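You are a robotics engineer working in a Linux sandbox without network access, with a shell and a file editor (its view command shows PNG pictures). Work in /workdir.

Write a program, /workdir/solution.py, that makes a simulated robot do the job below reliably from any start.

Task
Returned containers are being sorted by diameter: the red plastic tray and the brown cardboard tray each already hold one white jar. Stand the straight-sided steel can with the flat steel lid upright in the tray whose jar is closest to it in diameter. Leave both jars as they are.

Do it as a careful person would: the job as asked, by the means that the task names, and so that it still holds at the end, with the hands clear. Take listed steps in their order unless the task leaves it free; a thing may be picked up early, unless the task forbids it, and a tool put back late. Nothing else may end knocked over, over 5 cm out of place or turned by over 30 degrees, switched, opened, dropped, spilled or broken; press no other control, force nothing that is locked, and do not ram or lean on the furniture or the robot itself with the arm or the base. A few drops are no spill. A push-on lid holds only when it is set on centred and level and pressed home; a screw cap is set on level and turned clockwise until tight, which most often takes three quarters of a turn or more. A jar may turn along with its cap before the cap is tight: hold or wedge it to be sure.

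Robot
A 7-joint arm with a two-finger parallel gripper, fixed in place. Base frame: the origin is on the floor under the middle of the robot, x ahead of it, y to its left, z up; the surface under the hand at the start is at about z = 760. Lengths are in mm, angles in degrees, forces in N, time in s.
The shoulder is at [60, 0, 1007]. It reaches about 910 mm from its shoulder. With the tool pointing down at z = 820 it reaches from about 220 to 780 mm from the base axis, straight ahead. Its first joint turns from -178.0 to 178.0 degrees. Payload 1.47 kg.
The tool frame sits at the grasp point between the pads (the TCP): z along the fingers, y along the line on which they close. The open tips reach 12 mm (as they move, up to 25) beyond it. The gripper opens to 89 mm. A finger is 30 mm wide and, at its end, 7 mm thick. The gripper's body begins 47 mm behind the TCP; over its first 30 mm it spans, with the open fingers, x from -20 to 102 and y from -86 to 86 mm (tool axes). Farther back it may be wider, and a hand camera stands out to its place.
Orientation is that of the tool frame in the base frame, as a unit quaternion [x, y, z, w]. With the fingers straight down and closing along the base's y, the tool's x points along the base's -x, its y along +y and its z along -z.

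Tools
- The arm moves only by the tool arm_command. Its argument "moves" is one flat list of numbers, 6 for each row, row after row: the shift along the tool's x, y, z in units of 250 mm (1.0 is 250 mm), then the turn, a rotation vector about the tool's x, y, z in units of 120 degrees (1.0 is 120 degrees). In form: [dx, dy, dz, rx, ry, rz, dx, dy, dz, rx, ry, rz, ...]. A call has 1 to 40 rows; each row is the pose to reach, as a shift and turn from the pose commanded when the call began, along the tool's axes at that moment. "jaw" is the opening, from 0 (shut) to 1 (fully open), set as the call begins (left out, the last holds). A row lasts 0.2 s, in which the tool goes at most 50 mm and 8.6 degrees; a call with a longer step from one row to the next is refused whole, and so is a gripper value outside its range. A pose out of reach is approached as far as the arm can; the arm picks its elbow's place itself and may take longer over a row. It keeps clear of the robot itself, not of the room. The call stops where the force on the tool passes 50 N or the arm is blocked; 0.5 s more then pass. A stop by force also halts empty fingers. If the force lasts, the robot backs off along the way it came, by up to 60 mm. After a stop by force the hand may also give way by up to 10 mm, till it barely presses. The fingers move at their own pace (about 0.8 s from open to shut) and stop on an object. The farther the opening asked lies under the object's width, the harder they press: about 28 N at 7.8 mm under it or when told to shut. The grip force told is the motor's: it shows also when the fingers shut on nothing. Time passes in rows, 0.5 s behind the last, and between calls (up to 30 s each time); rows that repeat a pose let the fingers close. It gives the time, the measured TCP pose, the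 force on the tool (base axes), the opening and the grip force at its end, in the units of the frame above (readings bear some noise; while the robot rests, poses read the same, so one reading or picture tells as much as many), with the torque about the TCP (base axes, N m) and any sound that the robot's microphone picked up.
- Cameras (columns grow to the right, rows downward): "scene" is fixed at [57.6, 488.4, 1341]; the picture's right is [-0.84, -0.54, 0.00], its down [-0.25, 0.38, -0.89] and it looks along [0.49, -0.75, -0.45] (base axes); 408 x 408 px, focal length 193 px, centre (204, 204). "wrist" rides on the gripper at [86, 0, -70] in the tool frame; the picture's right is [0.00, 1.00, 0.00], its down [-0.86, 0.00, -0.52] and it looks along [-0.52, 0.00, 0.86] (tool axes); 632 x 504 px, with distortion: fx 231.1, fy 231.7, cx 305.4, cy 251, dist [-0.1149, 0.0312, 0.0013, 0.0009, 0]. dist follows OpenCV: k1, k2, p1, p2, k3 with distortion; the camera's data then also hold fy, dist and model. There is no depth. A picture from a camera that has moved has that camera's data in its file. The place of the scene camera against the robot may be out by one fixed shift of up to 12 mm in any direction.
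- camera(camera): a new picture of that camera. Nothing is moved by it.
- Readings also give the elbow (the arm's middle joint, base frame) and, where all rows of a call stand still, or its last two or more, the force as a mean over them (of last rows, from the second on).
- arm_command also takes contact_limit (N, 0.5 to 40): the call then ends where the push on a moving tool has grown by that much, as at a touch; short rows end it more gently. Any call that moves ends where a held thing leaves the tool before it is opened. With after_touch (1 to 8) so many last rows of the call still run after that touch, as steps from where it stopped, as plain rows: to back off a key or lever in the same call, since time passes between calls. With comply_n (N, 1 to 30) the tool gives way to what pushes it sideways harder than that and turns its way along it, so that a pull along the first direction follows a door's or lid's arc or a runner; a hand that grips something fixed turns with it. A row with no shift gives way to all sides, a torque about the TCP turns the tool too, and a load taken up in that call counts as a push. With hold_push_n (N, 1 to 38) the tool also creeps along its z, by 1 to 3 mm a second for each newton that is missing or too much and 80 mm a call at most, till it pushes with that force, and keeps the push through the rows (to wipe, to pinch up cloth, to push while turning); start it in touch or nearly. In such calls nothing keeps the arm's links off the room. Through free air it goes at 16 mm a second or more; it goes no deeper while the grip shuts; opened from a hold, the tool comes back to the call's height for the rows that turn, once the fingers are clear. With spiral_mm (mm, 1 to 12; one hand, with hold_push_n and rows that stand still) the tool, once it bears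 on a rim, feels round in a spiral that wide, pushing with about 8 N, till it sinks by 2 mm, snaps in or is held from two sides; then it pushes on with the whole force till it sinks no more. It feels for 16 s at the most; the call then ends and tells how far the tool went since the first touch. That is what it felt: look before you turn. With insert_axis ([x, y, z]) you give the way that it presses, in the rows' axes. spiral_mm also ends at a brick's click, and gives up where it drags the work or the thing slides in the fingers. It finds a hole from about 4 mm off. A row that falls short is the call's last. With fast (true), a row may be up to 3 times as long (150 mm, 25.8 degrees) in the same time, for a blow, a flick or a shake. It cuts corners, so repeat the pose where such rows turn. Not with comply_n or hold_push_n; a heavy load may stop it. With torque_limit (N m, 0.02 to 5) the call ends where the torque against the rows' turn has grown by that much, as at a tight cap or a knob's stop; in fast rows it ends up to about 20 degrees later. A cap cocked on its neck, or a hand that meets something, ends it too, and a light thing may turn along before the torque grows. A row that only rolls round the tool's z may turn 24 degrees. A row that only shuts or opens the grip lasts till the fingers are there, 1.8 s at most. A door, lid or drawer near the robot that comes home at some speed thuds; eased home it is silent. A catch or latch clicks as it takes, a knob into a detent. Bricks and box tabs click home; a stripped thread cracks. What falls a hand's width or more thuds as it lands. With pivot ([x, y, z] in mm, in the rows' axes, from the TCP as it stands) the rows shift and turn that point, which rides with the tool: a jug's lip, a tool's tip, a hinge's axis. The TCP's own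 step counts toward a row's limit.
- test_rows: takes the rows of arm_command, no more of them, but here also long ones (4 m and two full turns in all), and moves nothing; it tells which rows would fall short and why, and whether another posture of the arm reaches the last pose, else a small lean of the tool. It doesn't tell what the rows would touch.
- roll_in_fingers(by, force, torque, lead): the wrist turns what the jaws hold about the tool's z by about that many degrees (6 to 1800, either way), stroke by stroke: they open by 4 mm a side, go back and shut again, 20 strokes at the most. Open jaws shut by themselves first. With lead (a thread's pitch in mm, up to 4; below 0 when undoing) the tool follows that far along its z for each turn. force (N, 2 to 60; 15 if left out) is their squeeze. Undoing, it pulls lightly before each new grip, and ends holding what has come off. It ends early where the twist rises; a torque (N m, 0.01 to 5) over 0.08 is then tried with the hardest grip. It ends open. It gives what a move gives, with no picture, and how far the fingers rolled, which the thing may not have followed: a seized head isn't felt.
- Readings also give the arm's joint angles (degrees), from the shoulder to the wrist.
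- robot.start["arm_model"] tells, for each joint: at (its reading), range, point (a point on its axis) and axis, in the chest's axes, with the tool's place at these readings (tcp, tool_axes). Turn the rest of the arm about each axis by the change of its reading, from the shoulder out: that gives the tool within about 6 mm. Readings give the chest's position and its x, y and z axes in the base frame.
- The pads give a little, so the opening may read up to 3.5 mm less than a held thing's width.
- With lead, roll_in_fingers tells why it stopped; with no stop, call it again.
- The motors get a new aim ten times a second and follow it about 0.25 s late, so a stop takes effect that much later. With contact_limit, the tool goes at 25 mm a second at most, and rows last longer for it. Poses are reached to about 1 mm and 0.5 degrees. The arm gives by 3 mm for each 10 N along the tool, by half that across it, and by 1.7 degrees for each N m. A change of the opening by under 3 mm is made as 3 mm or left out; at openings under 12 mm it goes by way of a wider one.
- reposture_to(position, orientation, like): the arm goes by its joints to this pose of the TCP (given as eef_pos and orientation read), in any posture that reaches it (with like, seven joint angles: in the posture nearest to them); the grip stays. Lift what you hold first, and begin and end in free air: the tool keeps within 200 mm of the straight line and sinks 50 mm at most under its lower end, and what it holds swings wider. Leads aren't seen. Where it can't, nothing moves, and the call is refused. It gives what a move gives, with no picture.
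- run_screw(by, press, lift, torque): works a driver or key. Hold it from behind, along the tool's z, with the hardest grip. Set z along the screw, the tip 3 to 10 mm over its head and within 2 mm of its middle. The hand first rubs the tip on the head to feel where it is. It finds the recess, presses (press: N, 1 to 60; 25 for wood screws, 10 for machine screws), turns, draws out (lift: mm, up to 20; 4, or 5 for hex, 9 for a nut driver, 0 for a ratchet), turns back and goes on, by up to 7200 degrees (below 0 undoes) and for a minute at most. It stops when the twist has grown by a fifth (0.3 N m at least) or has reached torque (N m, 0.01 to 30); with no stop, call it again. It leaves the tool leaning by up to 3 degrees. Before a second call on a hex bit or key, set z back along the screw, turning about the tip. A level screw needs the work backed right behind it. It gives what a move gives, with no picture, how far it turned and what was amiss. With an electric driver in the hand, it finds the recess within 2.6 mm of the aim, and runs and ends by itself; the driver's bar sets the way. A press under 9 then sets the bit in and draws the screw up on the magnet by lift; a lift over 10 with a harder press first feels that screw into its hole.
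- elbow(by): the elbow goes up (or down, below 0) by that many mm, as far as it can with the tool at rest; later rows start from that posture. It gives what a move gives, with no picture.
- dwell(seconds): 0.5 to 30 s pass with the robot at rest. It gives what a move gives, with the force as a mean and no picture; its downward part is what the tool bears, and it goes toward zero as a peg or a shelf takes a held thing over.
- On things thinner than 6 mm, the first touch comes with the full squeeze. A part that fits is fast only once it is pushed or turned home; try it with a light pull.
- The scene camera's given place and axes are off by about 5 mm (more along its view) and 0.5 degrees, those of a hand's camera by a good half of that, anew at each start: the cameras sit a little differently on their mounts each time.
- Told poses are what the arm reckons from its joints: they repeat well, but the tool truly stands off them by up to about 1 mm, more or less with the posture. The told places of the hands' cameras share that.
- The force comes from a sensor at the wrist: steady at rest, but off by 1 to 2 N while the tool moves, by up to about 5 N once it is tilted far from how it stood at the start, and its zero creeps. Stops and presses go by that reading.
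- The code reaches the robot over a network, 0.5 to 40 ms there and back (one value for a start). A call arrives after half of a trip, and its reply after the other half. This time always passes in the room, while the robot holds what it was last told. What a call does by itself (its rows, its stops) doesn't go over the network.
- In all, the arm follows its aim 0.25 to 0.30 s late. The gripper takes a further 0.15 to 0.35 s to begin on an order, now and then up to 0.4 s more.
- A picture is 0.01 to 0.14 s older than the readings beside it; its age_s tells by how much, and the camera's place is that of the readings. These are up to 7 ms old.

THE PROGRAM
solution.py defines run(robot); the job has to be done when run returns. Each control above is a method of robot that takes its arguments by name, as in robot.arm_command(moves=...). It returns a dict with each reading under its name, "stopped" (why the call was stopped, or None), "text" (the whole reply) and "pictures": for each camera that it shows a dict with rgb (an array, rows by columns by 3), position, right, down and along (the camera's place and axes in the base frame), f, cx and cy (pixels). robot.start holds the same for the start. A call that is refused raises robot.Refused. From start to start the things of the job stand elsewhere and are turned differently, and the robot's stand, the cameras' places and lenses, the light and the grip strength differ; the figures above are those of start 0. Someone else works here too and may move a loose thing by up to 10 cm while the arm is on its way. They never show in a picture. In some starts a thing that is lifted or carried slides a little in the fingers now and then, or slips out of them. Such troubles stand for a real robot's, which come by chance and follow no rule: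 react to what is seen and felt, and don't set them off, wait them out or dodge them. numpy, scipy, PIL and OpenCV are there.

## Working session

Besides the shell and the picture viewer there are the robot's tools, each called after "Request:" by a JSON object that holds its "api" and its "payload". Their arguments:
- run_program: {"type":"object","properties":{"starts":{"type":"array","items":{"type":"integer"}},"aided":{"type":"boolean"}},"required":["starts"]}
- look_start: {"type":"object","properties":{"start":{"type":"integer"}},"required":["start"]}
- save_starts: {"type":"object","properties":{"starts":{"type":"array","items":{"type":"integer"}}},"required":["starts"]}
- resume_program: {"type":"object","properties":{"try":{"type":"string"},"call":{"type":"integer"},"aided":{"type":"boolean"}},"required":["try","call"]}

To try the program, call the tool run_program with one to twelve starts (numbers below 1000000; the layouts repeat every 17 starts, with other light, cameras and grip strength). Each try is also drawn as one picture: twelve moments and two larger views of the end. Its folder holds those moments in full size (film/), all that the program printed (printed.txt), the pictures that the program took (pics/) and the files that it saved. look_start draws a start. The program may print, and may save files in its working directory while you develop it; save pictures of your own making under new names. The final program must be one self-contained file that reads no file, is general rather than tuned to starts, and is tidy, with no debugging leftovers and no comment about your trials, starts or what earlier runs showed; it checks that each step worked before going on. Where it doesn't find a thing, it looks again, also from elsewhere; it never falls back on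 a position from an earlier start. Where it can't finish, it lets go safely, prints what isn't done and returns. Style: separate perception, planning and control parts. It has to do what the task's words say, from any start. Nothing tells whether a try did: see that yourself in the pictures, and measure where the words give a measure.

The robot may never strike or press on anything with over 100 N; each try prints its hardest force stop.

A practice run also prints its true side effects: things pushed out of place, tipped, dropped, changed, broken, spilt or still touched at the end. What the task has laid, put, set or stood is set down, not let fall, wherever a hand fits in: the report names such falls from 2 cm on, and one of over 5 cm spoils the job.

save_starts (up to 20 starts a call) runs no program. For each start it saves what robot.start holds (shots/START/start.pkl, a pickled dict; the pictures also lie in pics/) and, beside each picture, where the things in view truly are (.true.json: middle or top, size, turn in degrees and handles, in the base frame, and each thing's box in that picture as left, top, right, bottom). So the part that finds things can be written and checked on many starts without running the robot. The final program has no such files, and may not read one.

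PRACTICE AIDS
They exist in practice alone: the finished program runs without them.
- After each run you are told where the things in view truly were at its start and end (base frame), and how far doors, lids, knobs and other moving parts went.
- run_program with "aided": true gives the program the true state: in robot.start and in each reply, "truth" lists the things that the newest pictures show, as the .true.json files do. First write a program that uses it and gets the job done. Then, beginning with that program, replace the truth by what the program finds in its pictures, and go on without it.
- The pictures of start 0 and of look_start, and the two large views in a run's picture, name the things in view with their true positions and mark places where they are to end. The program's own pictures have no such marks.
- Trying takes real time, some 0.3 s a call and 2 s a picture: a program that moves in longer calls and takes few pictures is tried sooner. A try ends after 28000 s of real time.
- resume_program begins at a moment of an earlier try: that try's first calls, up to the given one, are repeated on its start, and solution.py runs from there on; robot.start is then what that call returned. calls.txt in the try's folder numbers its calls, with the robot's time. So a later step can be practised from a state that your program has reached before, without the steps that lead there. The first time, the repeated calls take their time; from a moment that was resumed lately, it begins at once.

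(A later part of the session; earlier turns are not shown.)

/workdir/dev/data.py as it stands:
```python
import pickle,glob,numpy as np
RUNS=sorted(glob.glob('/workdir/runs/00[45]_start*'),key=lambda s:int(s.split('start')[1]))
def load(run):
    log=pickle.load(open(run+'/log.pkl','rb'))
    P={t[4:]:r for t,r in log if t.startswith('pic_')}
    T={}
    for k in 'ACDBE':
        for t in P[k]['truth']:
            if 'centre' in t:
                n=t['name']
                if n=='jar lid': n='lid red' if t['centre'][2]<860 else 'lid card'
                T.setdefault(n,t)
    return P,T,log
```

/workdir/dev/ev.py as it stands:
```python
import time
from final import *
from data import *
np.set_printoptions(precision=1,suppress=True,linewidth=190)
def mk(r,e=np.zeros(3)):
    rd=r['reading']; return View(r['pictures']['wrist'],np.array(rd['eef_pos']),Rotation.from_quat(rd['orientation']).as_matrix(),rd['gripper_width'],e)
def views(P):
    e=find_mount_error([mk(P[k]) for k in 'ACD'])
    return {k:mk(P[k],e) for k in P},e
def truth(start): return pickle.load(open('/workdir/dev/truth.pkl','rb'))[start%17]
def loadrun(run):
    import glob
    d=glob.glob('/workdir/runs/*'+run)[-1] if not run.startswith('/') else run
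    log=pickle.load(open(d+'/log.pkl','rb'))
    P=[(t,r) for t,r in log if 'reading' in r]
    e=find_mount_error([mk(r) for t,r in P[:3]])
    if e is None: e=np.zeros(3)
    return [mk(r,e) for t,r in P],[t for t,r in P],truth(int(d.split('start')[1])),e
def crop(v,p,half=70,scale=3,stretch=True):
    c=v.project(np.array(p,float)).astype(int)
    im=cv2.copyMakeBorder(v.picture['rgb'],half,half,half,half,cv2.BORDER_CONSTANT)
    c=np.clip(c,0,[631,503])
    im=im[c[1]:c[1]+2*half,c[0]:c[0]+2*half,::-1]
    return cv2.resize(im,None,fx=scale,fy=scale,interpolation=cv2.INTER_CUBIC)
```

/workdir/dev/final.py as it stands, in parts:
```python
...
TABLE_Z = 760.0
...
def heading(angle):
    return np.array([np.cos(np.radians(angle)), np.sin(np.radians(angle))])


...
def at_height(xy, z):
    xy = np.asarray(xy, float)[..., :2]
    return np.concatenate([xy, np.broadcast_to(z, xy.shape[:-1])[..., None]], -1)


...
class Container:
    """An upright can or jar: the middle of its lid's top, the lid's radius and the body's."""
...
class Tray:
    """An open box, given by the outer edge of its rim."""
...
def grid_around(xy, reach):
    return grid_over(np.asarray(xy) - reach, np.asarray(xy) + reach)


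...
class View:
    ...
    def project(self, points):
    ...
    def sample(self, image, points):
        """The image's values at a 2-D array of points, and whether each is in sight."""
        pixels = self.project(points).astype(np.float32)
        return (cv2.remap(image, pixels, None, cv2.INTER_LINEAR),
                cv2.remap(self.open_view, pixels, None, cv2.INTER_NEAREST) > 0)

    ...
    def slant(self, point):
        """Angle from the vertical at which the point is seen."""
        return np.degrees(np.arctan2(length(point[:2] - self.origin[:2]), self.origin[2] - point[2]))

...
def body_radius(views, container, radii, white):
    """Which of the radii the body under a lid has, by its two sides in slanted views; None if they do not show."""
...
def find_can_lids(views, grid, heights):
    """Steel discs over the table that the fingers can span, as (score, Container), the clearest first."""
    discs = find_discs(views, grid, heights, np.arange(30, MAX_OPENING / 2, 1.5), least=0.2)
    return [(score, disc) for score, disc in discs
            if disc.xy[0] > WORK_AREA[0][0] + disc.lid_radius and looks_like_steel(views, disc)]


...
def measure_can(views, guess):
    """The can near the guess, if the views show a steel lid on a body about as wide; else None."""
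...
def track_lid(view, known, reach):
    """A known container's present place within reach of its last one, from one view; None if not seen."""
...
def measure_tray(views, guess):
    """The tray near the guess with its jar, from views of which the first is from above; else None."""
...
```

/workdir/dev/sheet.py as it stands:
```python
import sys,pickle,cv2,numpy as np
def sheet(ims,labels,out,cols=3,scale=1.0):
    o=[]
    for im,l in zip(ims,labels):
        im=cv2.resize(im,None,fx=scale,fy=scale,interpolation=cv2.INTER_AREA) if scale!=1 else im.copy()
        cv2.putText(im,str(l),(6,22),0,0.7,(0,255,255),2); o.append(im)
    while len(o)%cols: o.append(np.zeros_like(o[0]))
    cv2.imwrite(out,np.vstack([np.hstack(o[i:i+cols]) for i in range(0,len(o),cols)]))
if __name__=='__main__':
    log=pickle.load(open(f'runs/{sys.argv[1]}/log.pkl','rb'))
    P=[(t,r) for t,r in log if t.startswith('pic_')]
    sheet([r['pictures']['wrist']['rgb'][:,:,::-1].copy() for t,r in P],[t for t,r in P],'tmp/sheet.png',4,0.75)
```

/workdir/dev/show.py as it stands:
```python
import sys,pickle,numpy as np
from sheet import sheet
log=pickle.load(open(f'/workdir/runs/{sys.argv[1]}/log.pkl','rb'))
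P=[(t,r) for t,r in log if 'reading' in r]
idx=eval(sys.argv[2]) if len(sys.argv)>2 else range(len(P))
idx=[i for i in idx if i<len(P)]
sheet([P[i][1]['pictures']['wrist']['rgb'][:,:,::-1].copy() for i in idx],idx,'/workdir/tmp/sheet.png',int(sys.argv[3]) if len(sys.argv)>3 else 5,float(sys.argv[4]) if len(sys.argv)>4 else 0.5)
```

Request:
{"api": "run_program", "payload": {"starts": [0,1,2,4,5,6,7,8,9,10,11,13], "aided": true}}

```text
start 0: the program ran to its end; ended at 101 s after 60 calls; force stops 0; side effects: none; picture: runs/010_start0/film.png
truly, at the start (base frame, mm): spare wash pot middle [490.0, 174.0, 815.0], turned 133.0 degrees; card tray top [746.0, 102.0, 764.0], turned 86.0 degrees; webbing bundle middle [579.0, -180.0, 864.0], turned 92.0 degrees; jar lid middle [340.0, -200.0, 853.0], turned 90.0 degrees; pot lid middle [490.0, 174.0, 866.0], turned 133.0 degrees; trim jar middle [340.0, -200.0, 810.0], turned 90.0 degrees; webbing bundle middle [579.0, -180.0, 784.0], turned 90.0 degrees; webbing bundle middle [690.0, -180.0, 864.0], turned 91.0 degrees; webbing bundle middle [690.0, -107.0, 824.0], turned 179.0 degrees; reject tray middle [340.0, -200.0, 790.0], turned 90.0 degrees; webbing bundle middle [690.0, -180.0, 824.0], turned -179.0 degrees; sample crate middle [690.0, -180.0, 822.0], turned 90.0 degrees; webbing bundle middle [690.0, -180.0, 784.0], turned 92.0 degrees; webbing bundle middle [690.0, -253.0, 824.0], turned 178.0 degrees; card tray middle [746.0, 102.0, 810.0], turned 86.0 degrees; webbing bundle middle [801.0, -180.0, 864.0], turned 89.0 degrees
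truly, at the end (base frame, mm): spare wash pot middle [699.0, 106.0, 819.0], turned 121.0 degrees; pot lid middle [699.0, 106.0, 870.0], turned 121.0 degrees; jar lid middle [816.0, 103.0, 873.0], turned 86.0 degrees; card tray middle [746.0, 102.0, 810.0], turned 86.0 degrees; reagent jar middle [816.0, 103.0, 820.0], turned 86.0 degrees; taped weight middle [690.0, 350.0, 836.0], turned 144.0 degrees; webbing bundle middle [690.0, -107.0, 824.0], turned 179.0 degrees; glass sheet middle [690.0, 390.0, 764.0], turned 92.0 degrees; webbing bundle middle [690.0, -180.0, 864.0], turned 91.0 degrees; webbing bundle middle [579.0, -180.0, 864.0], turned 92.0 degrees; webbing bundle middle [690.0, -180.0, 824.0], turned -179.0 degrees; webbing bundle middle [801.0, -180.0, 864.0], turned 89.0 degrees; sample crate middle [690.0, -180.0, 822.0], turned 90.0 degrees; taped weight middle [350.0, 380.0, 844.0], turned 143.0 degrees
CASE can_early (60, -70)
INJECT can_early
Looking again: the can is no longer under the hand.
Done: the can (72 mm) stands in the cardboard tray; jars: 91 mm in the red tray, 73 mm in the cardboard tray.

start 1: the program ran to its end; ended at 109 s after 66 calls; force stops 0; side effects: none; picture: runs/010_start1/film.png
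truly, at the start (base frame, mm): spare wash pot middle [430.0, 49.0, 815.0], turned 96.0 degrees; pot lid middle [430.0, 49.0, 866.0], turned 96.0 degrees; taped weight middle [400.0, 330.0, 844.0], turned 143.0 degrees; glass sheet middle [400.0, 378.0, 772.0], turned 92.0 degrees; glass sheet middle [400.0, 370.0, 764.0], turned 92.0 degrees; jar lid middle [390.0, -250.0, 853.0], turned 90.0 degrees
truly, at the end (base frame, mm): spare wash pot middle [754.0, 14.0, 819.0], turned 89.0 degrees; card tray top [800.0, 15.0, 764.0], turned 90.0 degrees; pot lid middle [754.0, 14.0, 870.0], turned 89.0 degrees; jar lid middle [870.0, 20.0, 873.0], turned 90.0 degrees; card tray middle [800.0, 15.0, 810.0], turned 90.0 degrees; reagent jar middle [870.0, 20.0, 820.0], turned 90.0 degrees; webbing bundle middle [740.0, -157.0, 824.0], turned 179.0 degrees; taped weight middle [740.0, 300.0, 836.0], turned 144.0 degrees; webbing bundle middle [740.0, -230.0, 864.0], turned 91.0 degrees; webbing bundle middle [629.0, -230.0, 864.0], turned 92.0 degrees; webbing bundle middle [740.0, -230.0, 824.0], turned -179.0 degrees; webbing bundle middle [851.0, -230.0, 864.0], turned 89.0 degrees; sample crate middle [740.0, -230.0, 822.0], turned 90.0 degrees; glass sheet middle [740.0, 340.0, 764.0], turned 92.0 degrees; webbing bundle middle [740.0, -303.0, 824.0], turned 178.0 degrees; taped weight middle [400.0, 330.0, 844.0], turned 143.0 degrees
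CASE can_late (0, 25)
INJECT can_late
Looking again: the fingers did not get round the lid.
Done: the can (73 mm) stands in the cardboard tray; jars: 92 mm in the red tray, 73 mm in the cardboard tray.

start 2: the program ran to its end; ended at 86 s after 49 calls; force stops 0; side effects: none; picture: runs/010_start2/film.png
truly, at the start (base frame, mm): spare wash pot middle [378.0, 152.0, 815.0], turned 127.0 degrees; pot lid middle [378.0, 152.0, 866.0], turned 127.0 degrees; taped weight middle [350.0, 380.0, 844.0], turned 143.0 degrees; glass sheet middle [350.0, 428.0, 772.0], turned 92.0 degrees; glass sheet middle [350.0, 420.0, 764.0], turned 92.0 degrees
truly, at the end (base frame, mm): spare wash pot middle [696.0, 67.0, 819.0], turned 107.0 degrees; card tray top [750.0, 65.0, 764.0], turned 90.0 degrees; pot lid middle [696.0, 67.0, 870.0], turned 107.0 degrees; jar lid middle [820.0, 70.0, 873.0], turned 90.0 degrees; card tray middle [750.0, 65.0, 810.0], turned 90.0 degrees; reagent jar middle [820.0, 70.0, 820.0], turned 90.0 degrees; webbing bundle middle [690.0, -107.0, 824.0], turned 179.0 degrees; taped weight middle [690.0, 350.0, 836.0], turned 144.0 degrees; webbing bundle middle [690.0, -180.0, 864.0], turned 91.0 degrees; webbing bundle middle [579.0, -180.0, 864.0], turned 92.0 degrees; webbing bundle middle [690.0, -180.0, 824.0], turned -179.0 degrees; webbing bundle middle [801.0, -180.0, 864.0], turned 89.0 degrees; sample crate middle [690.0, -180.0, 822.0], turned 90.0 degrees; glass sheet middle [690.0, 390.0, 764.0], turned 92.0 degrees; webbing bundle middle [690.0, -253.0, 824.0], turned 178.0 degrees; taped weight middle [350.0, 380.0, 844.0], turned 143.0 degrees
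CASE can_late (20, 0)
INJECT can_late
The can has slid in the fingers; allowing for it.
Done: the can (72 mm) stands in the cardboard tray; jars: 85 mm in the red tray, 72 mm in the cardboard tray.

start 4: the program ran to its end; ended at 87 s after 46 calls; force stops 0; side effects: none; picture: runs/010_start4/film.png
truly, at the start (base frame, mm): spare wash pot middle [442.0, 156.0, 815.0], turned -4.0 degrees; card tray top [638.0, 105.0, 764.0], turned 83.0 degrees; pot lid middle [442.0, 156.0, 866.0], turned -4.0 degrees; jar lid middle [708.0, 102.0, 873.0], turned 83.0 degrees; jar lid middle [340.0, -200.0, 853.0], turned 90.0 degrees; card tray middle [638.0, 105.0, 810.0], turned 83.0 degrees; webbing bundle middle [579.0, -180.0, 864.0], turned 92.0 degrees; reagent jar middle [708.0, 102.0, 820.0], turned 83.0 degrees; trim jar middle [340.0, -200.0, 810.0], turned 90.0 degrees; webbing bundle middle [690.0, -107.0, 824.0], turned 179.0 degrees; taped weight middle [350.0, 380.0, 844.0], turned 143.0 degrees; reject tray middle [340.0, -200.0, 790.0], turned 90.0 degrees; webbing bundle middle [579.0, -180.0, 784.0], turned 90.0 degrees; webbing bundle middle [690.0, -180.0, 864.0], turned 91.0 degrees; webbing bundle middle [690.0, -180.0, 824.0], turned -179.0 degrees
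truly, at the end (base frame, mm): spare wash pot middle [594.0, 111.0, 819.0], turned -14.0 degrees; pot lid middle [594.0, 111.0, 870.0], turned -14.0 degrees; jar lid middle [708.0, 102.0, 873.0], turned 83.0 degrees; card tray middle [638.0, 105.0, 810.0], turned 83.0 degrees; reagent jar middle [708.0, 102.0, 820.0], turned 83.0 degrees; taped weight middle [690.0, 350.0, 836.0], turned 144.0 degrees; taped weight middle [350.0, 380.0, 844.0], turned 143.0 degrees; webbing bundle middle [690.0, -107.0, 824.0], turned 179.0 degrees; webbing bundle middle [579.0, -180.0, 864.0], turned 92.0 degrees; glass sheet middle [690.0, 390.0, 764.0], turned 92.0 degrees; webbing bundle middle [690.0, -180.0, 864.0], turned 91.0 degrees; glass sheet middle [350.0, 420.0, 764.0], turned 92.0 degrees; glass sheet middle [350.0, 428.0, 772.0], turned 92.0 degrees; webbing bundle middle [690.0, -180.0, 824.0], turned -179.0 degrees; sample crate middle [690.0, -180.0, 822.0], turned 90.0 degrees; jar lid middle [340.0, -200.0, 853.0], turned 90.0 degrees
CASE tray_early (-60, 60, 8)
INJECT tray_early
The cardboard tray or its jar stands elsewhere now; allowing for it.
Done: the can (73 mm) stands in the cardboard tray; jars: 92 mm in the red tray, 73 mm in the cardboard tray.

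start 5: the program ran to its end; ended at 92 s after 52 calls; force stops 0; side effects: none; picture: runs/010_start5/film.png
truly, at the start (base frame, mm): spare wash pot middle [311.0, 127.0, 815.0], turned 170.0 degrees; taped weight middle [350.0, 380.0, 844.0], turned 143.0 degrees; pot lid middle [311.0, 127.0, 866.0], turned 170.0 degrees; glass sheet middle [350.0, 428.0, 772.0], turned 92.0 degrees; glass sheet middle [350.0, 420.0, 764.0], turned 92.0 degrees; taped weight middle [690.0, 350.0, 836.0], turned 144.0 degrees; glass sheet middle [690.0, 390.0, 764.0], turned 92.0 degrees; card tray middle [715.0, 106.0, 810.0], turned 98.0 degrees; jar lid middle [784.0, 121.0, 873.0], turned 98.0 degrees; reagent jar middle [784.0, 121.0, 820.0], turned 98.0 degrees
truly, at the end (base frame, mm): spare wash pot middle [673.0, 101.0, 819.0], turned 153.0 degrees; card tray top [715.0, 106.0, 764.0], turned 98.0 degrees; pot lid middle [673.0, 101.0, 870.0], turned 153.0 degrees; jar lid middle [784.0, 121.0, 873.0], turned 98.0 degrees; card tray middle [715.0, 106.0, 810.0], turned 98.0 degrees; reagent jar middle [784.0, 121.0, 820.0], turned 98.0 degrees; taped weight middle [690.0, 350.0, 836.0], turned 144.0 degrees; webbing bundle middle [690.0, -107.0, 824.0], turned 179.0 degrees; glass sheet middle [690.0, 390.0, 764.0], turned 92.0 degrees; webbing bundle middle [579.0, -180.0, 864.0], turned 92.0 degrees; webbing bundle middle [690.0, -180.0, 864.0], turned 91.0 degrees; webbing bundle middle [690.0, -180.0, 824.0], turned -179.0 degrees; taped weight middle [350.0, 380.0, 844.0], turned 143.0 degrees; sample crate middle [690.0, -180.0, 822.0], turned 90.0 degrees; webbing bundle middle [801.0, -180.0, 864.0], turned 89.0 degrees
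CASE tray_late (0, 60, 0)
INJECT tray_late
Done: the can (74 mm) stands in the cardboard tray; jars: 92 mm in the red tray, 74 mm in the cardboard tray.

start 6: the program ran to its end; ended at 127 s after 71 calls; force stops 0; side effects: none; picture: runs/010_start6/film.png
truly, at the start (base frame, mm): spare wash pot middle [543.0, 71.0, 815.0], turned -98.0 degrees; card tray top [783.0, 130.0, 764.0], turned 87.0 degrees; jar lid middle [390.0, -200.0, 853.0], turned 90.0 degrees; webbing bundle middle [629.0, -180.0, 864.0], turned 92.0 degrees; trim jar middle [390.0, -200.0, 810.0], turned 90.0 degrees; reject tray middle [390.0, -200.0, 790.0], turned 90.0 degrees; webbing bundle middle [629.0, -180.0, 784.0], turned 90.0 degrees; pot lid middle [543.0, 71.0, 866.0], turned -98.0 degrees; webbing bundle middle [740.0, -180.0, 864.0], turned 91.0 degrees; webbing bundle middle [740.0, -180.0, 824.0], turned -179.0 degrees; webbing bundle middle [740.0, -107.0, 824.0], turned 179.0 degrees; webbing bundle middle [740.0, -253.0, 824.0], turned 178.0 degrees; sample crate middle [740.0, -180.0, 822.0], turned 90.0 degrees; webbing bundle middle [740.0, -180.0, 784.0], turned 92.0 degrees; webbing bundle middle [599.0, -485.0, 864.0], turned 88.0 degrees; webbing bundle middle [710.0, -415.0, 824.0], turned 179.0 degrees
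truly, at the end (base frame, mm): spare wash pot middle [735.0, 133.0, 819.0], turned -94.0 degrees; card tray top [783.0, 130.0, 764.0], turned 87.0 degrees; pot lid middle [735.0, 133.0, 870.0], turned -94.0 degrees; jar lid middle [853.0, 132.0, 873.0], turned 87.0 degrees; card tray middle [783.0, 130.0, 810.0], turned 87.0 degrees; taped weight middle [740.0, 350.0, 836.0], turned 144.0 degrees; reagent jar middle [853.0, 132.0, 820.0], turned 87.0 degrees; glass sheet middle [740.0, 390.0, 764.0], turned 92.0 degrees; webbing bundle middle [740.0, -107.0, 824.0], turned 179.0 degrees; taped weight middle [400.0, 380.0, 844.0], turned 143.0 degrees; webbing bundle middle [629.0, -180.0, 864.0], turned 92.0 degrees; webbing bundle middle [740.0, -180.0, 864.0], turned 91.0 degrees; webbing bundle middle [740.0, -180.0, 824.0], turned -179.0 degrees; sample crate middle [740.0, -180.0, 822.0], turned 90.0 degrees; webbing bundle middle [851.0, -180.0, 864.0], turned 89.0 degrees; webbing bundle middle [629.0, -180.0, 784.0], turned 90.0 degrees
CASE jar None
INJECT jar
Looking again: with this grip there is no free spot in the cardboard tray.
Done: the can (74 mm) stands in the cardboard tray; jars: 92 mm in the red tray, 73 mm in the cardboard tray.

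start 7: the program ran to its end; ended at 86 s after 51 calls; force stops 0; side effects: none; picture: runs/010_start7/film.png
truly, at the start (base frame, mm): spare wash pot middle [511.0, 103.0, 815.0], turned 75.0 degrees; card tray top [750.0, 65.0, 764.0], turned 90.0 degrees; jar lid middle [340.0, -200.0, 853.0], turned 90.0 degrees; webbing bundle middle [579.0, -180.0, 864.0], turned 92.0 degrees; trim jar middle [340.0, -200.0, 810.0], turned 90.0 degrees; webbing bundle middle [579.0, -180.0, 784.0], turned 90.0 degrees; reject tray middle [340.0, -200.0, 790.0], turned 90.0 degrees; pot lid middle [511.0, 103.0, 866.0], turned 75.0 degrees; webbing bundle middle [690.0, -180.0, 864.0], turned 91.0 degrees; webbing bundle middle [690.0, -107.0, 824.0], turned 179.0 degrees; webbing bundle middle [690.0, -180.0, 824.0], turned -179.0 degrees; sample crate middle [690.0, -180.0, 822.0], turned 90.0 degrees; webbing bundle middle [690.0, -253.0, 824.0], turned 178.0 degrees; webbing bundle middle [690.0, -180.0, 784.0], turned 92.0 degrees; webbing bundle middle [801.0, -180.0, 864.0], turned 89.0 degrees; webbing bundle middle [549.0, -485.0, 864.0], turned 88.0 degrees
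truly, at the end (base frame, mm): spare wash pot middle [700.0, 64.0, 819.0], turned 68.0 degrees; card tray top [750.0, 65.0, 764.0], turned 90.0 degrees; pot lid middle [700.0, 64.0, 870.0], turned 68.0 degrees; jar lid middle [820.0, 70.0, 873.0], turned 90.0 degrees; card tray middle [750.0, 65.0, 810.0], turned 90.0 degrees; reagent jar middle [820.0, 70.0, 820.0], turned 90.0 degrees; webbing bundle middle [690.0, -107.0, 824.0], turned 179.0 degrees; taped weight middle [690.0, 350.0, 836.0], turned 144.0 degrees; webbing bundle middle [690.0, -180.0, 864.0], turned 91.0 degrees; webbing bundle middle [579.0, -180.0, 864.0], turned 92.0 degrees; webbing bundle middle [690.0, -180.0, 824.0], turned -179.0 degrees; webbing bundle middle [801.0, -180.0, 864.0], turned 89.0 degrees; sample crate middle [690.0, -180.0, 822.0], turned 90.0 degrees; glass sheet middle [690.0, 390.0, 764.0], turned 92.0 degrees; webbing bundle middle [690.0, -253.0, 824.0], turned 178.0 degrees; taped weight middle [350.0, 380.0, 844.0], turned 143.0 degrees
CASE slide 14
INJECT slide
The can has slid in the fingers; allowing for it.
Done: the can (73 mm) stands in the cardboard tray; jars: 91 mm in the red tray, 72 mm in the cardboard tray.

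start 8: the program ran to its end; ended at 121 s after 70 calls; force stops 0; side effects: none; picture: runs/010_start8/film.png
truly, at the start (base frame, mm): spare wash pot middle [411.0, 79.0, 815.0], turned -51.0 degrees; card tray top [738.0, 179.0, 764.0], turned 92.0 degrees; pot lid middle [411.0, 79.0, 866.0], turned -51.0 degrees; taped weight middle [350.0, 430.0, 844.0], turned 143.0 degrees; jar lid middle [340.0, -150.0, 853.0], turned 90.0 degrees; trim jar middle [340.0, -150.0, 810.0], turned 90.0 degrees; reject tray middle [340.0, -150.0, 790.0], turned 90.0 degrees; webbing bundle middle [579.0, -130.0, 864.0], turned 92.0 degrees; glass sheet middle [350.0, 470.0, 764.0], turned 92.0 degrees; glass sheet middle [350.0, 478.0, 772.0], turned 92.0 degrees
truly, at the end (base frame, mm): spare wash pot middle [688.0, 177.0, 819.0], turned -53.0 degrees; card tray top [738.0, 179.0, 764.0], turned 92.0 degrees; pot lid middle [688.0, 177.0, 870.0], turned -53.0 degrees; jar lid middle [808.0, 186.0, 873.0], turned 92.0 degrees; card tray middle [738.0, 179.0, 810.0], turned 92.0 degrees; taped weight middle [690.0, 400.0, 836.0], turned 144.0 degrees; reagent jar middle [808.0, 186.0, 820.0], turned 92.0 degrees; webbing bundle middle [690.0, -57.0, 824.0], turned 179.0 degrees; glass sheet middle [690.0, 440.0, 764.0], turned 92.0 degrees; webbing bundle middle [579.0, -130.0, 864.0], turned 92.0 degrees; webbing bundle middle [690.0, -130.0, 864.0], turned 91.0 degrees; taped weight middle [350.0, 430.0, 844.0], turned 143.0 degrees; webbing bundle middle [690.0, -130.0, 824.0], turned -179.0 degrees; webbing bundle middle [801.0, -130.0, 864.0], turned 89.0 degrees; sample crate middle [690.0, -130.0, 822.0], turned 90.0 degrees
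CASE drop_lift 40
INJECT drop_lift
Looking again: the can slipped from the fingers.
Done: the can (74 mm) stands in the cardboard tray; jars: 91 mm in the red tray, 73 mm in the cardboard tray.

start 9: the program ran to its end; ended at 128 s after 70 calls; force stops 0; side effects: none; picture: runs/010_start9/film.png
truly, at the start (base frame, mm): spare wash pot middle [280.0, 170.0, 815.0], turned -160.0 degrees; pot lid middle [280.0, 170.0, 866.0], turned -160.0 degrees; taped weight middle [400.0, 380.0, 844.0], turned 143.0 degrees; glass sheet middle [400.0, 428.0, 772.0], turned 92.0 degrees; glass sheet middle [400.0, 420.0, 764.0], turned 92.0 degrees
truly, at the end (base frame, mm): spare wash pot middle [748.0, 96.0, 819.0], turned -141.0 degrees; card tray top [705.0, 108.0, 764.0], turned -107.0 degrees; jar lid middle [637.0, 124.0, 873.0], turned -107.0 degrees; pot lid middle [748.0, 96.0, 870.0], turned -141.0 degrees; reagent jar middle [637.0, 124.0, 820.0], turned -107.0 degrees; card tray middle [705.0, 108.0, 810.0], turned -107.0 degrees; taped weight middle [740.0, 350.0, 836.0], turned 144.0 degrees; webbing bundle middle [740.0, -107.0, 824.0], turned 179.0 degrees; glass sheet middle [740.0, 390.0, 764.0], turned 92.0 degrees; webbing bundle middle [740.0, -180.0, 864.0], turned 91.0 degrees; webbing bundle middle [629.0, -180.0, 864.0], turned 92.0 degrees; webbing bundle middle [740.0, -180.0, 824.0], turned -179.0 degrees; webbing bundle middle [851.0, -180.0, 864.0], turned 89.0 degrees; sample crate middle [740.0, -180.0, 822.0], turned 90.0 degrees; taped weight middle [400.0, 380.0, 844.0], turned 143.0 degrees
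CASE drop_lift 140
INJECT drop_lift
Looking again: the can slipped from the fingers.
Done: the can (73 mm) stands in the cardboard tray; jars: 92 mm in the red tray, 74 mm in the cardboard tray.

start 10: the program ran to its end; ended at 178 s after 99 calls; force stops 0; side effects: none; picture: runs/010_start10/film.png
truly, at the start (base frame, mm): spare wash pot middle [324.0, -69.0, 815.0], turned 91.0 degrees; taped weight middle [350.0, 330.0, 844.0], turned 143.0 degrees; glass sheet middle [350.0, 378.0, 772.0], turned 92.0 degrees; glass sheet middle [350.0, 370.0, 764.0], turned 92.0 degrees; taped weight middle [690.0, 300.0, 836.0], turned 144.0 degrees; glass sheet middle [690.0, 340.0, 764.0], turned 92.0 degrees; pot lid middle [324.0, -69.0, 866.0], turned 91.0 degrees
truly, at the end (base frame, mm): spare wash pot middle [741.0, 68.0, 819.0], turned 32.0 degrees; card tray top [784.0, 74.0, 764.0], turned 99.0 degrees; pot lid middle [741.0, 68.0, 870.0], turned 32.0 degrees; jar lid middle [852.0, 90.0, 873.0], turned 99.0 degrees; card tray middle [784.0, 74.0, 810.0], turned 99.0 degrees; reagent jar middle [852.0, 90.0, 820.0], turned 99.0 degrees; taped weight middle [690.0, 300.0, 836.0], turned 144.0 degrees; webbing bundle middle [690.0, -157.0, 824.0], turned 179.0 degrees; glass sheet middle [690.0, 340.0, 764.0], turned 92.0 degrees; webbing bundle middle [690.0, -230.0, 864.0], turned 91.0 degrees; webbing bundle middle [579.0, -230.0, 864.0], turned 92.0 degrees; webbing bundle middle [801.0, -230.0, 864.0], turned 89.0 degrees; webbing bundle middle [690.0, -230.0, 824.0], turned -179.0 degrees; sample crate middle [690.0, -230.0, 822.0], turned 90.0 degrees; taped weight middle [350.0, 330.0, 844.0], turned 143.0 degrees
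CASE drop_carry 0.6
INJECT drop_carry
Looking again: the can slipped from the fingers.
Looking again: the can is no longer under the hand.
Done: the can (74 mm) stands in the cardboard tray; jars: 93 mm in the red tray, 73 mm in the cardboard tray.

start 11: the program ran to its end; ended at 87 s after 50 calls; force stops 0; side effects: wash pot was dropped, not set down; picture: runs/010_start11/film.png
truly, at the start (base frame, mm): spare wash pot middle [308.0, 65.0, 815.0], turned 178.0 degrees; card tray top [775.0, 81.0, 764.0], turned 93.0 degrees; pot lid middle [308.0, 65.0, 866.0], turned 178.0 degrees; jar lid middle [340.0, -200.0, 853.0], turned 90.0 degrees; webbing bundle middle [579.0, -180.0, 864.0], turned 92.0 degrees; trim jar middle [340.0, -200.0, 810.0], turned 90.0 degrees; reject tray middle [340.0, -200.0, 790.0], turned 90.0 degrees; webbing bundle middle [579.0, -180.0, 784.0], turned 90.0 degrees; webbing bundle middle [690.0, -180.0, 864.0], turned 91.0 degrees; webbing bundle middle [690.0, -107.0, 824.0], turned 179.0 degrees; webbing bundle middle [690.0, -180.0, 824.0], turned -179.0 degrees; sample crate middle [690.0, -180.0, 822.0], turned 90.0 degrees
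truly, at the end (base frame, mm): spare wash pot middle [725.0, 79.0, 819.0], turned 168.0 degrees; card tray top [775.0, 81.0, 764.0], turned 93.0 degrees; pot lid middle [725.0, 79.0, 870.0], turned 168.0 degrees; jar lid middle [845.0, 90.0, 873.0], turned 93.0 degrees; card tray middle [775.0, 81.0, 810.0], turned 93.0 degrees; reagent jar middle [845.0, 90.0, 820.0], turned 93.0 degrees; taped weight middle [690.0, 350.0, 836.0], turned 144.0 degrees; webbing bundle middle [690.0, -107.0, 824.0], turned 179.0 degrees; webbing bundle middle [690.0, -180.0, 864.0], turned 91.0 degrees; webbing bundle middle [579.0, -180.0, 864.0], turned 92.0 degrees; webbing bundle middle [690.0, -180.0, 824.0], turned -179.0 degrees; glass sheet middle [690.0, 390.0, 764.0], turned 92.0 degrees; webbing bundle middle [801.0, -180.0, 864.0], turned 89.0 degrees; sample crate middle [690.0, -180.0, 822.0], turned 90.0 degrees; webbing bundle middle [690.0, -253.0, 824.0], turned 178.0 degrees; taped weight middle [350.0, 380.0, 844.0], turned 143.0 degrees
CASE drop_tray None
INJECT drop_tray
Looking again: the can slipped from the fingers.
Done: the can (73 mm) stands in the cardboard tray; jars: 91 mm in the red tray, 73 mm in the cardboard tray.

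start 13: the program ran to its end; ended at 81 s after 47 calls; force stops 0; side effects: none; picture: runs/010_start13/film.png
truly, at the start (base frame, mm): spare wash pot middle [302.0, 73.0, 815.0], turned 167.0 degrees; card tray top [779.0, 76.0, 764.0], turned -89.0 degrees; pot lid middle [302.0, 73.0, 866.0], turned 167.0 degrees; taped weight middle [350.0, 330.0, 844.0], turned 143.0 degrees; jar lid middle [709.0, 70.0, 873.0], turned -89.0 degrees; glass sheet middle [350.0, 378.0, 772.0], turned 92.0 degrees; glass sheet middle [350.0, 370.0, 764.0], turned 92.0 degrees; jar lid middle [340.0, -250.0, 853.0], turned 90.0 degrees; reagent jar middle [709.0, 70.0, 820.0], turned -89.0 degrees; taped weight middle [690.0, 300.0, 836.0], turned 144.0 degrees
truly, at the end (base frame, mm): spare wash pot middle [822.0, 77.0, 819.0], turned 46.0 degrees; card tray top [779.0, 76.0, 764.0], turned -89.0 degrees; jar lid middle [709.0, 70.0, 873.0], turned -89.0 degrees; pot lid middle [822.0, 77.0, 870.0], turned 46.0 degrees; taped weight middle [690.0, 300.0, 836.0], turned 144.0 degrees; reagent jar middle [709.0, 70.0, 820.0], turned -89.0 degrees; card tray middle [779.0, 76.0, 810.0], turned -89.0 degrees; glass sheet middle [690.0, 340.0, 764.0], turned 92.0 degrees; webbing bundle middle [690.0, -157.0, 824.0], turned 179.0 degrees; steel ruler middle [1100.0, 380.0, 811.0], turned 90.0 degrees; taped weight middle [350.0, 330.0, 844.0], turned 143.0 degrees
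CASE tray_early (-30, -80, -10)
INJECT tray_early
The cardboard tray or its jar stands elsewhere now; allowing for it.
Done: the can (74 mm) stands in the cardboard tray; jars: 92 mm in the red tray, 74 mm in the cardboard tray.
```

```bash
cd /workdir/dev; sed -n '33,140p' /workdir/runs/010_start10/dev.txt | cut -c1-150; python3 show.py 010_start10 "range(14,34)" 5 0.45
```

```text
move<pick<pick 60.0 [325.0, -69.9, 917.2] [-73, -67, 53, 156, 45, 78, 31] F [0.3, 0.0, 0.1] w 88.8 0.1 None []
PIC 13 look<confirm_can<confirm_can<pick<pick
move<pick<pick 60.9 [324.1, -68.7, 917.7] [-73, -67, 53, 156, 46, 78, 31] F [0.1, 0.2, 0.0] w 88.8 0.1 None []
move<pick<pick 64.1 [324.2, -68.7, 851.7] [-73, -63, 65, 161, 55, 68, 30] F [-0.1, 0.1, 0.1] w 88.8 0.1 None []
set_jaw<pick<pick 65.8 [324.3, -68.6, 852.1] [-73, -63, 65, 161, 55, 68, 30] F [0.0, 0.2, 0.3] w 78.8 27.8 None []
move<carry_to<carry_to<deliver<deliver 67.8 [324.1, -68.5, 1002.3] [-76, -66, 42, 145, 36, 89, 32] F [0.0, 0.2, -2.6] w 78.3 27.9 None []
move<carry_to<deliver<deliver 71.0 [555.4, 17.2, 1044.2] [-91, -18, 83, 106, 20, 73, -19] F [0.0, -0.4, 0.0] w 88.4 0.0 None ['heard: thud']
set_jaw<carry_to<deliver<deliver 72.8 [555.4, 17.6, 1044.1] [-91, -18, 83, 106, 20, 73, -19] F [-0.1, 0.2, -0.2] w 0.0 23.2 None []
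move<carry_to<carry_to<deliver<deliver 74.6 [709.1, 74.0, 1072.1] [-150, -47, 122, 46, 41, 96, -14] F [-0.1, 0.2, -0.1] w 0.0 22.4 None []
set_jaw<open_jaw<let_go_safely 76.4 [709.2, 74.2, 1072.2] [-150, -47, 122, 46, 41, 96, -14] F [-0.1, 0.2, 0.0] w 88.8 0.0 None []
move<travel<look_from<find_tray 79.8 [304.1, -262.3, 1030.0] [-76, -29, 8, 138, 37, 73, -99] F [-0.1, 0.5, -0.9] w 88.8 0.0 None []
PIC 14 look<look_from<find_tray
move<travel<look_from<find_tray 84.2 [749.7, 70.0, 1075.3] [-129, -34, 118, 83, 42, 52, -22] F [0.1, 0.1, -1.1] w 88.8 0.0 None []
PIC 15 look<look_from<find_tray
move<travel<look_from<look_round<inspect_can<find_can 87.3 [664.9, 13.6, 1032.7] [-139, -44, 110, 68, 41, 92, 46] F [0.0, 0.3, -0.1] w 88.8 0.0 None [
PIC 16 look<look_from<look_round<inspect_can<find_can
move<travel<look_from<look_round<inspect_can<find_can 90.5 [646.4, 66.7, 998.7] [-98, -17, 101, 118, 32, 30, -22] F [0.2, 0.6, -1.0] w 88.8 0.0 None [
PIC 17 look<look_from<look_round<inspect_can<find_can
move<travel<look_from<look_round<inspect_can<find_can 93.6 [652.3, 122.6, 1033.5] [-136, -35, 130, 69, 27, 88, -82] F [0.2, 0.0, 0.0] w 88.8 0.0 None 
PIC 18 look<look_from<look_round<inspect_can<find_can
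move<travel<pick<pick 96.8 [569.9, -36.3, 975.4] [-128, -14, 118, 107, 14, 67, -90] F [0.3, 0.6, 0.0] w 88.8 0.1 None []
PIC 19 look<confirm_can<confirm_can<pick<pick
rise_to<let_go_safely 98.6 [570.7, -36.8, 1000.0] [-127, -14, 117, 103, 13, 71, -90] F [0.2, 0.2, 0.0] w 88.8 0.0 None []
move<travel<look_from<find_tray 101.2 [305.2, -258.8, 1030.2] [-167, 67, 124, 140, -30, 68, -41] F [0.5, 0.4, -0.7] w 88.8 0.1 None []
keep_elbow_up<travel<look_from<find_tray 102.3 [305.6, -259.9, 1030.8] [-175, 57, 127, 141, -18, 63, -51] F [-0.1, 0.1, -0.7] w 88.8 0.1 None []
PIC 20 look<look_from<find_tray
move<travel<look_from<find_tray 106.7 [747.8, 72.6, 1075.2] [-135, -28, 129, 84, 31, 48, -18] F [0.2, 0.4, -1.1] w 88.8 0.1 None []
PIC 21 look<look_from<find_tray
move<travel<look_from<look_round<inspect_can<find_can 111.1 [519.4, -87.3, 1014.3] [-99, -18, 80, 111, 19, 73, 55] F [0.1, -0.2, 0.3] w 88.8 0.0 None 
PIC 22 look<look_from<look_round<inspect_can<find_can
move<travel<look_from<look_round<inspect_can<find_can 114.2 [507.3, -33.9, 982.3] [-42, -28, 39, 147, 36, 28, -27] F [0.4, 0.3, -0.9] w 88.8 0.0 None 
PIC 23 look<look_from<look_round<inspect_can<find_can
move<travel<look_from<look_round<inspect_can<find_can 117.4 [527.3, 20.1, 1015.2] [-33, -2, 35, 111, 1, 71, -70] F [0.1, 0.0, -0.1] w 88.8 0.1 None []
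PIC 24 look<look_from<look_round<inspect_can<find_can
move<travel<look_from<survey<surveys<find_can 120.8 [358.5, 99.7, 1129.9] [-16, -47, 20, 130, 20, 81, -19] F [-0.4, -0.1, -0.6] w 88.8 0.1 None []
PIC 25 look<look_from<survey<surveys<find_can
move<travel<look_from<survey<surveys<find_can 123.6 [395.6, -82.3, 1117.0] [-19, -47, 12, 140, -11, 61, 41] F [0.1, 0.0, -0.3] w 88.8 0.0 None []
PIC 26 look<look_from<survey<surveys<find_can
move<travel<look_from<survey<surveys<find_can 125.7 [652.8, 19.5, 1115.4] [-5, 0, 7, 105, 0, 44, 0] F [0.2, 0.3, -0.8] w 88.8 0.1 None []
PIC 27 look<look_from<survey<surveys<find_can
move<travel<look_from<look_round<inspect_can<find_can 129.9 [292.1, -198.6, 987.9] [-5, -38, -56, 141, 14, 74, -108] F [-0.1, 0.5, -1.3] w 88.8 0.2 No
PIC 28 look<look_from<look_round<inspect_can<find_can
move<travel<look_from<look_round<inspect_can<find_can 135.2 [316.1, -19.6, 995.0] [-13, -57, 28, 158, -8, 68, 78] F [0.5, -0.4, 0.1] w 88.8 0.0 None [
PIC 29 look<look_from<look_round<inspect_can<find_can
move<travel<look_from<look_round<inspect_can<find_can 140.3 [332.8, -3.2, 1029.9] [40, -49, -28, 141, -21, 85, -53] F [0.1, 0.0, -0.2] w 88.8 0.1 None
PIC 30 look<look_from<look_round<inspect_can<find_can
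move<travel<pick<pick 142.9 [352.5, -59.6, 989.8] [38, -49, -41, 143, -26, 78, -65] F [-0.1, 0.2, -0.1] w 88.8 0.1 None []
PIC 31 look<confirm_can<confirm_can<pick<pick
move<pick<pick 144.2 [352.0, -60.8, 915.8] [38, -47, -49, 152, -32, 65, -65] F [-0.1, 0.2, -0.1] w 88.8 0.1 None []
PIC 32 look<confirm_can<confirm_can<pick<pick
move<pick<pick 147.7 [352.5, -60.9, 848.9] [40, -39, -59, 158, -37, 51, -65] F [0.1, 0.2, 0.1] w 88.8 0.0 None []
set_jaw<pick<pick 149.6 [352.1, -61.3, 849.3] [40, -40, -59, 158, -37, 51, -65] F [0.4, -0.2, -0.1] w 77.7 28.4 None []
move<carry_to<carry_to<deliver<deliver 151.6 [351.4, -61.1, 999.3] [38, -50, -40, 142, -25, 79, -65] F [-0.2, 0.5, -3.0] w 77.7 27.3 None []
move<carry_to<carry_to<deliver<deliver 154.8 [710.3, 71.2, 1069.5] [26, 44, -45, 46, 31, 94, -11] F [-0.1, 0.0, -2.6] w 77.7 27.2 None []
PIC 33 look<look_past_can<deliver<deliver
move<carry_to<carry_to<set_down_in<set_down_in<deliver<deliver 157.0 [740.1, 69.2, 1000.7] [25, 49, -43, 49, 32, 85, -12] F [0.4, 0.3, -3.2] w 77.7 27
PIC 34 look<look_past_can<set_down_in<set_down_in<deliver<deliver
move<lower_until_touch<land_at<set_down_in<set_down_in<deliver<deliver 164.2 [740.3, 67.7, 853.2] [31, 53, -41, 70, 36, 64, -17] F [0.2, -0.2, -2.2] w
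move<lower_until_touch<land_at<set_down_in<set_down_in<deliver<deliver 165.3 [739.8, 67.8, 853.2] [31, 52, -41, 70, 35, 64, -17] F [0.2, 0.0, -1.7] w 
set_jaw<open_jaw<release<set_down_in<set_down_in<deliver<deliver 167.2 [739.4, 67.8, 852.2] [31, 53, -41, 70, 35, 64, -17] F [0.2, 0.1, -0.2] w 88.4 0
rise_to<release<set_down_in<set_down_in<deliver<deliver 169.2 [740.2, 67.5, 973.2] [26, 48, -41, 54, 30, 81, -12] F [0.0, 0.2, -0.5] w 88.4 0.1 None [
move<travel<look_from<look_round<inspect_can<check_result 172.0 [693.8, 7.4, 1033.5] [28, 44, -54, 56, 35, 93, 52] F [0.2, 0.2, 0.6] w 88.4 0.0 None [
PIC 35 look<look_from<look_round<inspect_can<check_result
move<travel<look_from<look_round<inspect_can<check_result 175.2 [677.0, 61.1, 1000.3] [57, 15, -54, 112, 23, 30, -16] F [0.4, 0.6, -1.0] w 88.4 0.0 No
PIC 36 look<look_from<look_round<inspect_can<check_result
move<travel<look_from<look_round<inspect_can<check_result 178.4 [683.1, 117.4, 1034.6] [28, 38, -33, 56, 20, 90, -76] F [0.2, -0.4, 0.5] w 88.4 0.1 No
PIC 37 look<look_from<look_round<inspect_can<check_result
```

View /workdir/tmp/sheet.png

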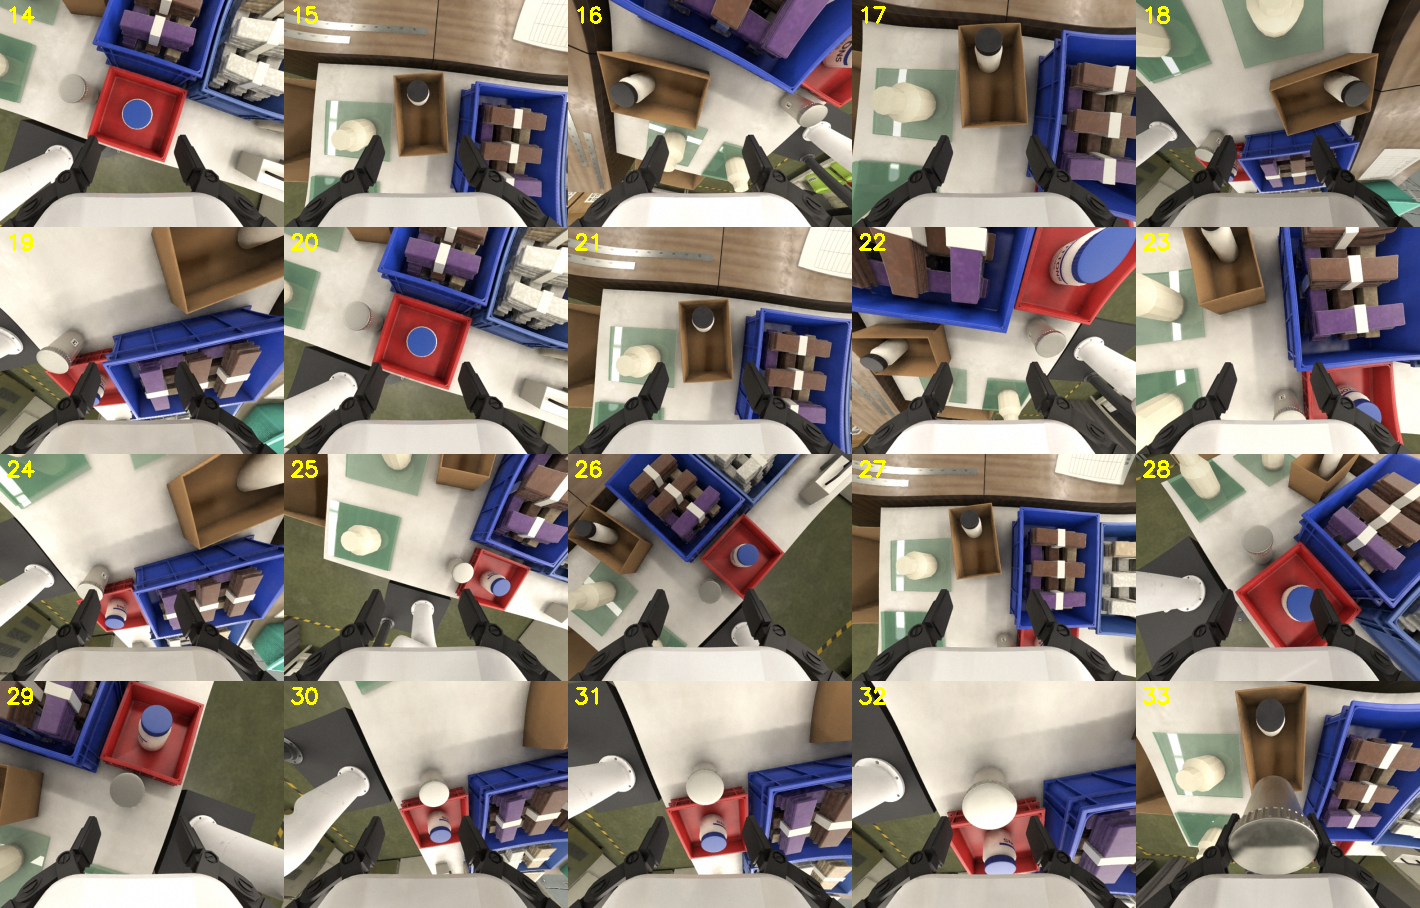

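```bash
cd /workdir/dev; python3 - <<'EOF'
from ev import *
from sheet import sheet
V,tags,T,e=loadrun('010_start10')
vs=[V[17],V[16],V[18]]
g=Container(np.array([709,74,873.]),39)
print(find_can_lids(vs,grid_around(g.xy,160),TABLE_Z+np.arange(80,150,6)))
can=measure_can(vs,g); print(can)
ims=[]
for v in vs:
    patch = at_height(grid_around(can.xy, can.lid_radius / 2), can.top[2]); lab,seen=v.sample(v.lab,patch)
    print(v.slant(can.top),seen.mean(),np.median(lab[seen],0) if seen.any() else None,lab[seen][:,0].std() if seen.any() else None, track_lid(v,can,15))
    im=v.picture['rgb'][:,:,::-1].copy()
    for p in v.project(can.top+at_height(can.lid_radius*heading(np.arange(0,360,10)).T,0.)): cv2.circle(im,tuple(p.astype(int)),1,(0,0,255),-1)
    ims.append(im)
V,tags,T,e=loadrun('010_start2')
vs=[V[4],V[3],V[5]]
t=measure_tray(vs,Tray('red tray',np.array([340,-200.]),0,np.ones(2),840)); print(t,e)
for v in vs:
    im=v.picture['rgb'][:,:,::-1].copy()
    for z,r in ((t.jar.top[2],t.jar.lid_radius),(780,t.jar.radius),(835,t.jar.radius)):
        for p in v.project(at_height(t.jar.xy+r*heading(np.arange(0,360,10)).T,z)): cv2.circle(im,tuple(p.astype(int)),1,(0,255,0),-1)
    ims.append(im)
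    print(body_radius([v],t.jar,t.jar.lid_radius+np.arange(-8,25,.25),True), v.slant(t.jar.top))
sheet(ims,list(range(6)),'/workdir/tmp/sheet.png',3,0.85)
EOF
```

```text
[(np.float64(0.22481580078601837), Container(top=array([569., -38., 858.]), lid_radius=np.float64(42.0), radius=0.0, height=0.0))]
Container(top=array([569.8, -37.9, 855.9]), lid_radius=np.float64(43.05444786915288), radius=42.30444786915288, height=np.float64(95.90589433914477))
32.51561566412771 0.4499054820415879 [56.2  1.2 -2.2] 7.7172093 None
28.630142103435734 1.0 [70.1  0.3 -2. ] 2.2604773 None
47.20953918250033 1.0 [ 24.3  21.2 -44.9] 3.0100908 Container(top=array([568. , -40.2, 855.9]), lid_radius=np.float64(43.05444786915288), radius=42.30444786915288, height=np.float64(95.90589433914477))
Tray(name='red tray', xy=array([ 344.7, -199.3]), yaw=np.float64(0.13350402931349883), half=array([122.5, 131.5]), rim_z=np.float64(815.8601975241147), jar=Container(top=array([ 341.1, -197.7,  863.1]), lid_radius=np.float64(40.40451890914581), radius=42.65451890914581, height=0.0)) [ 0.2 -2.5 -1.4]
None 5.088665576304288
42.15451890914581 31.879539804379935
44.90451890914581 34.32193862368258
```

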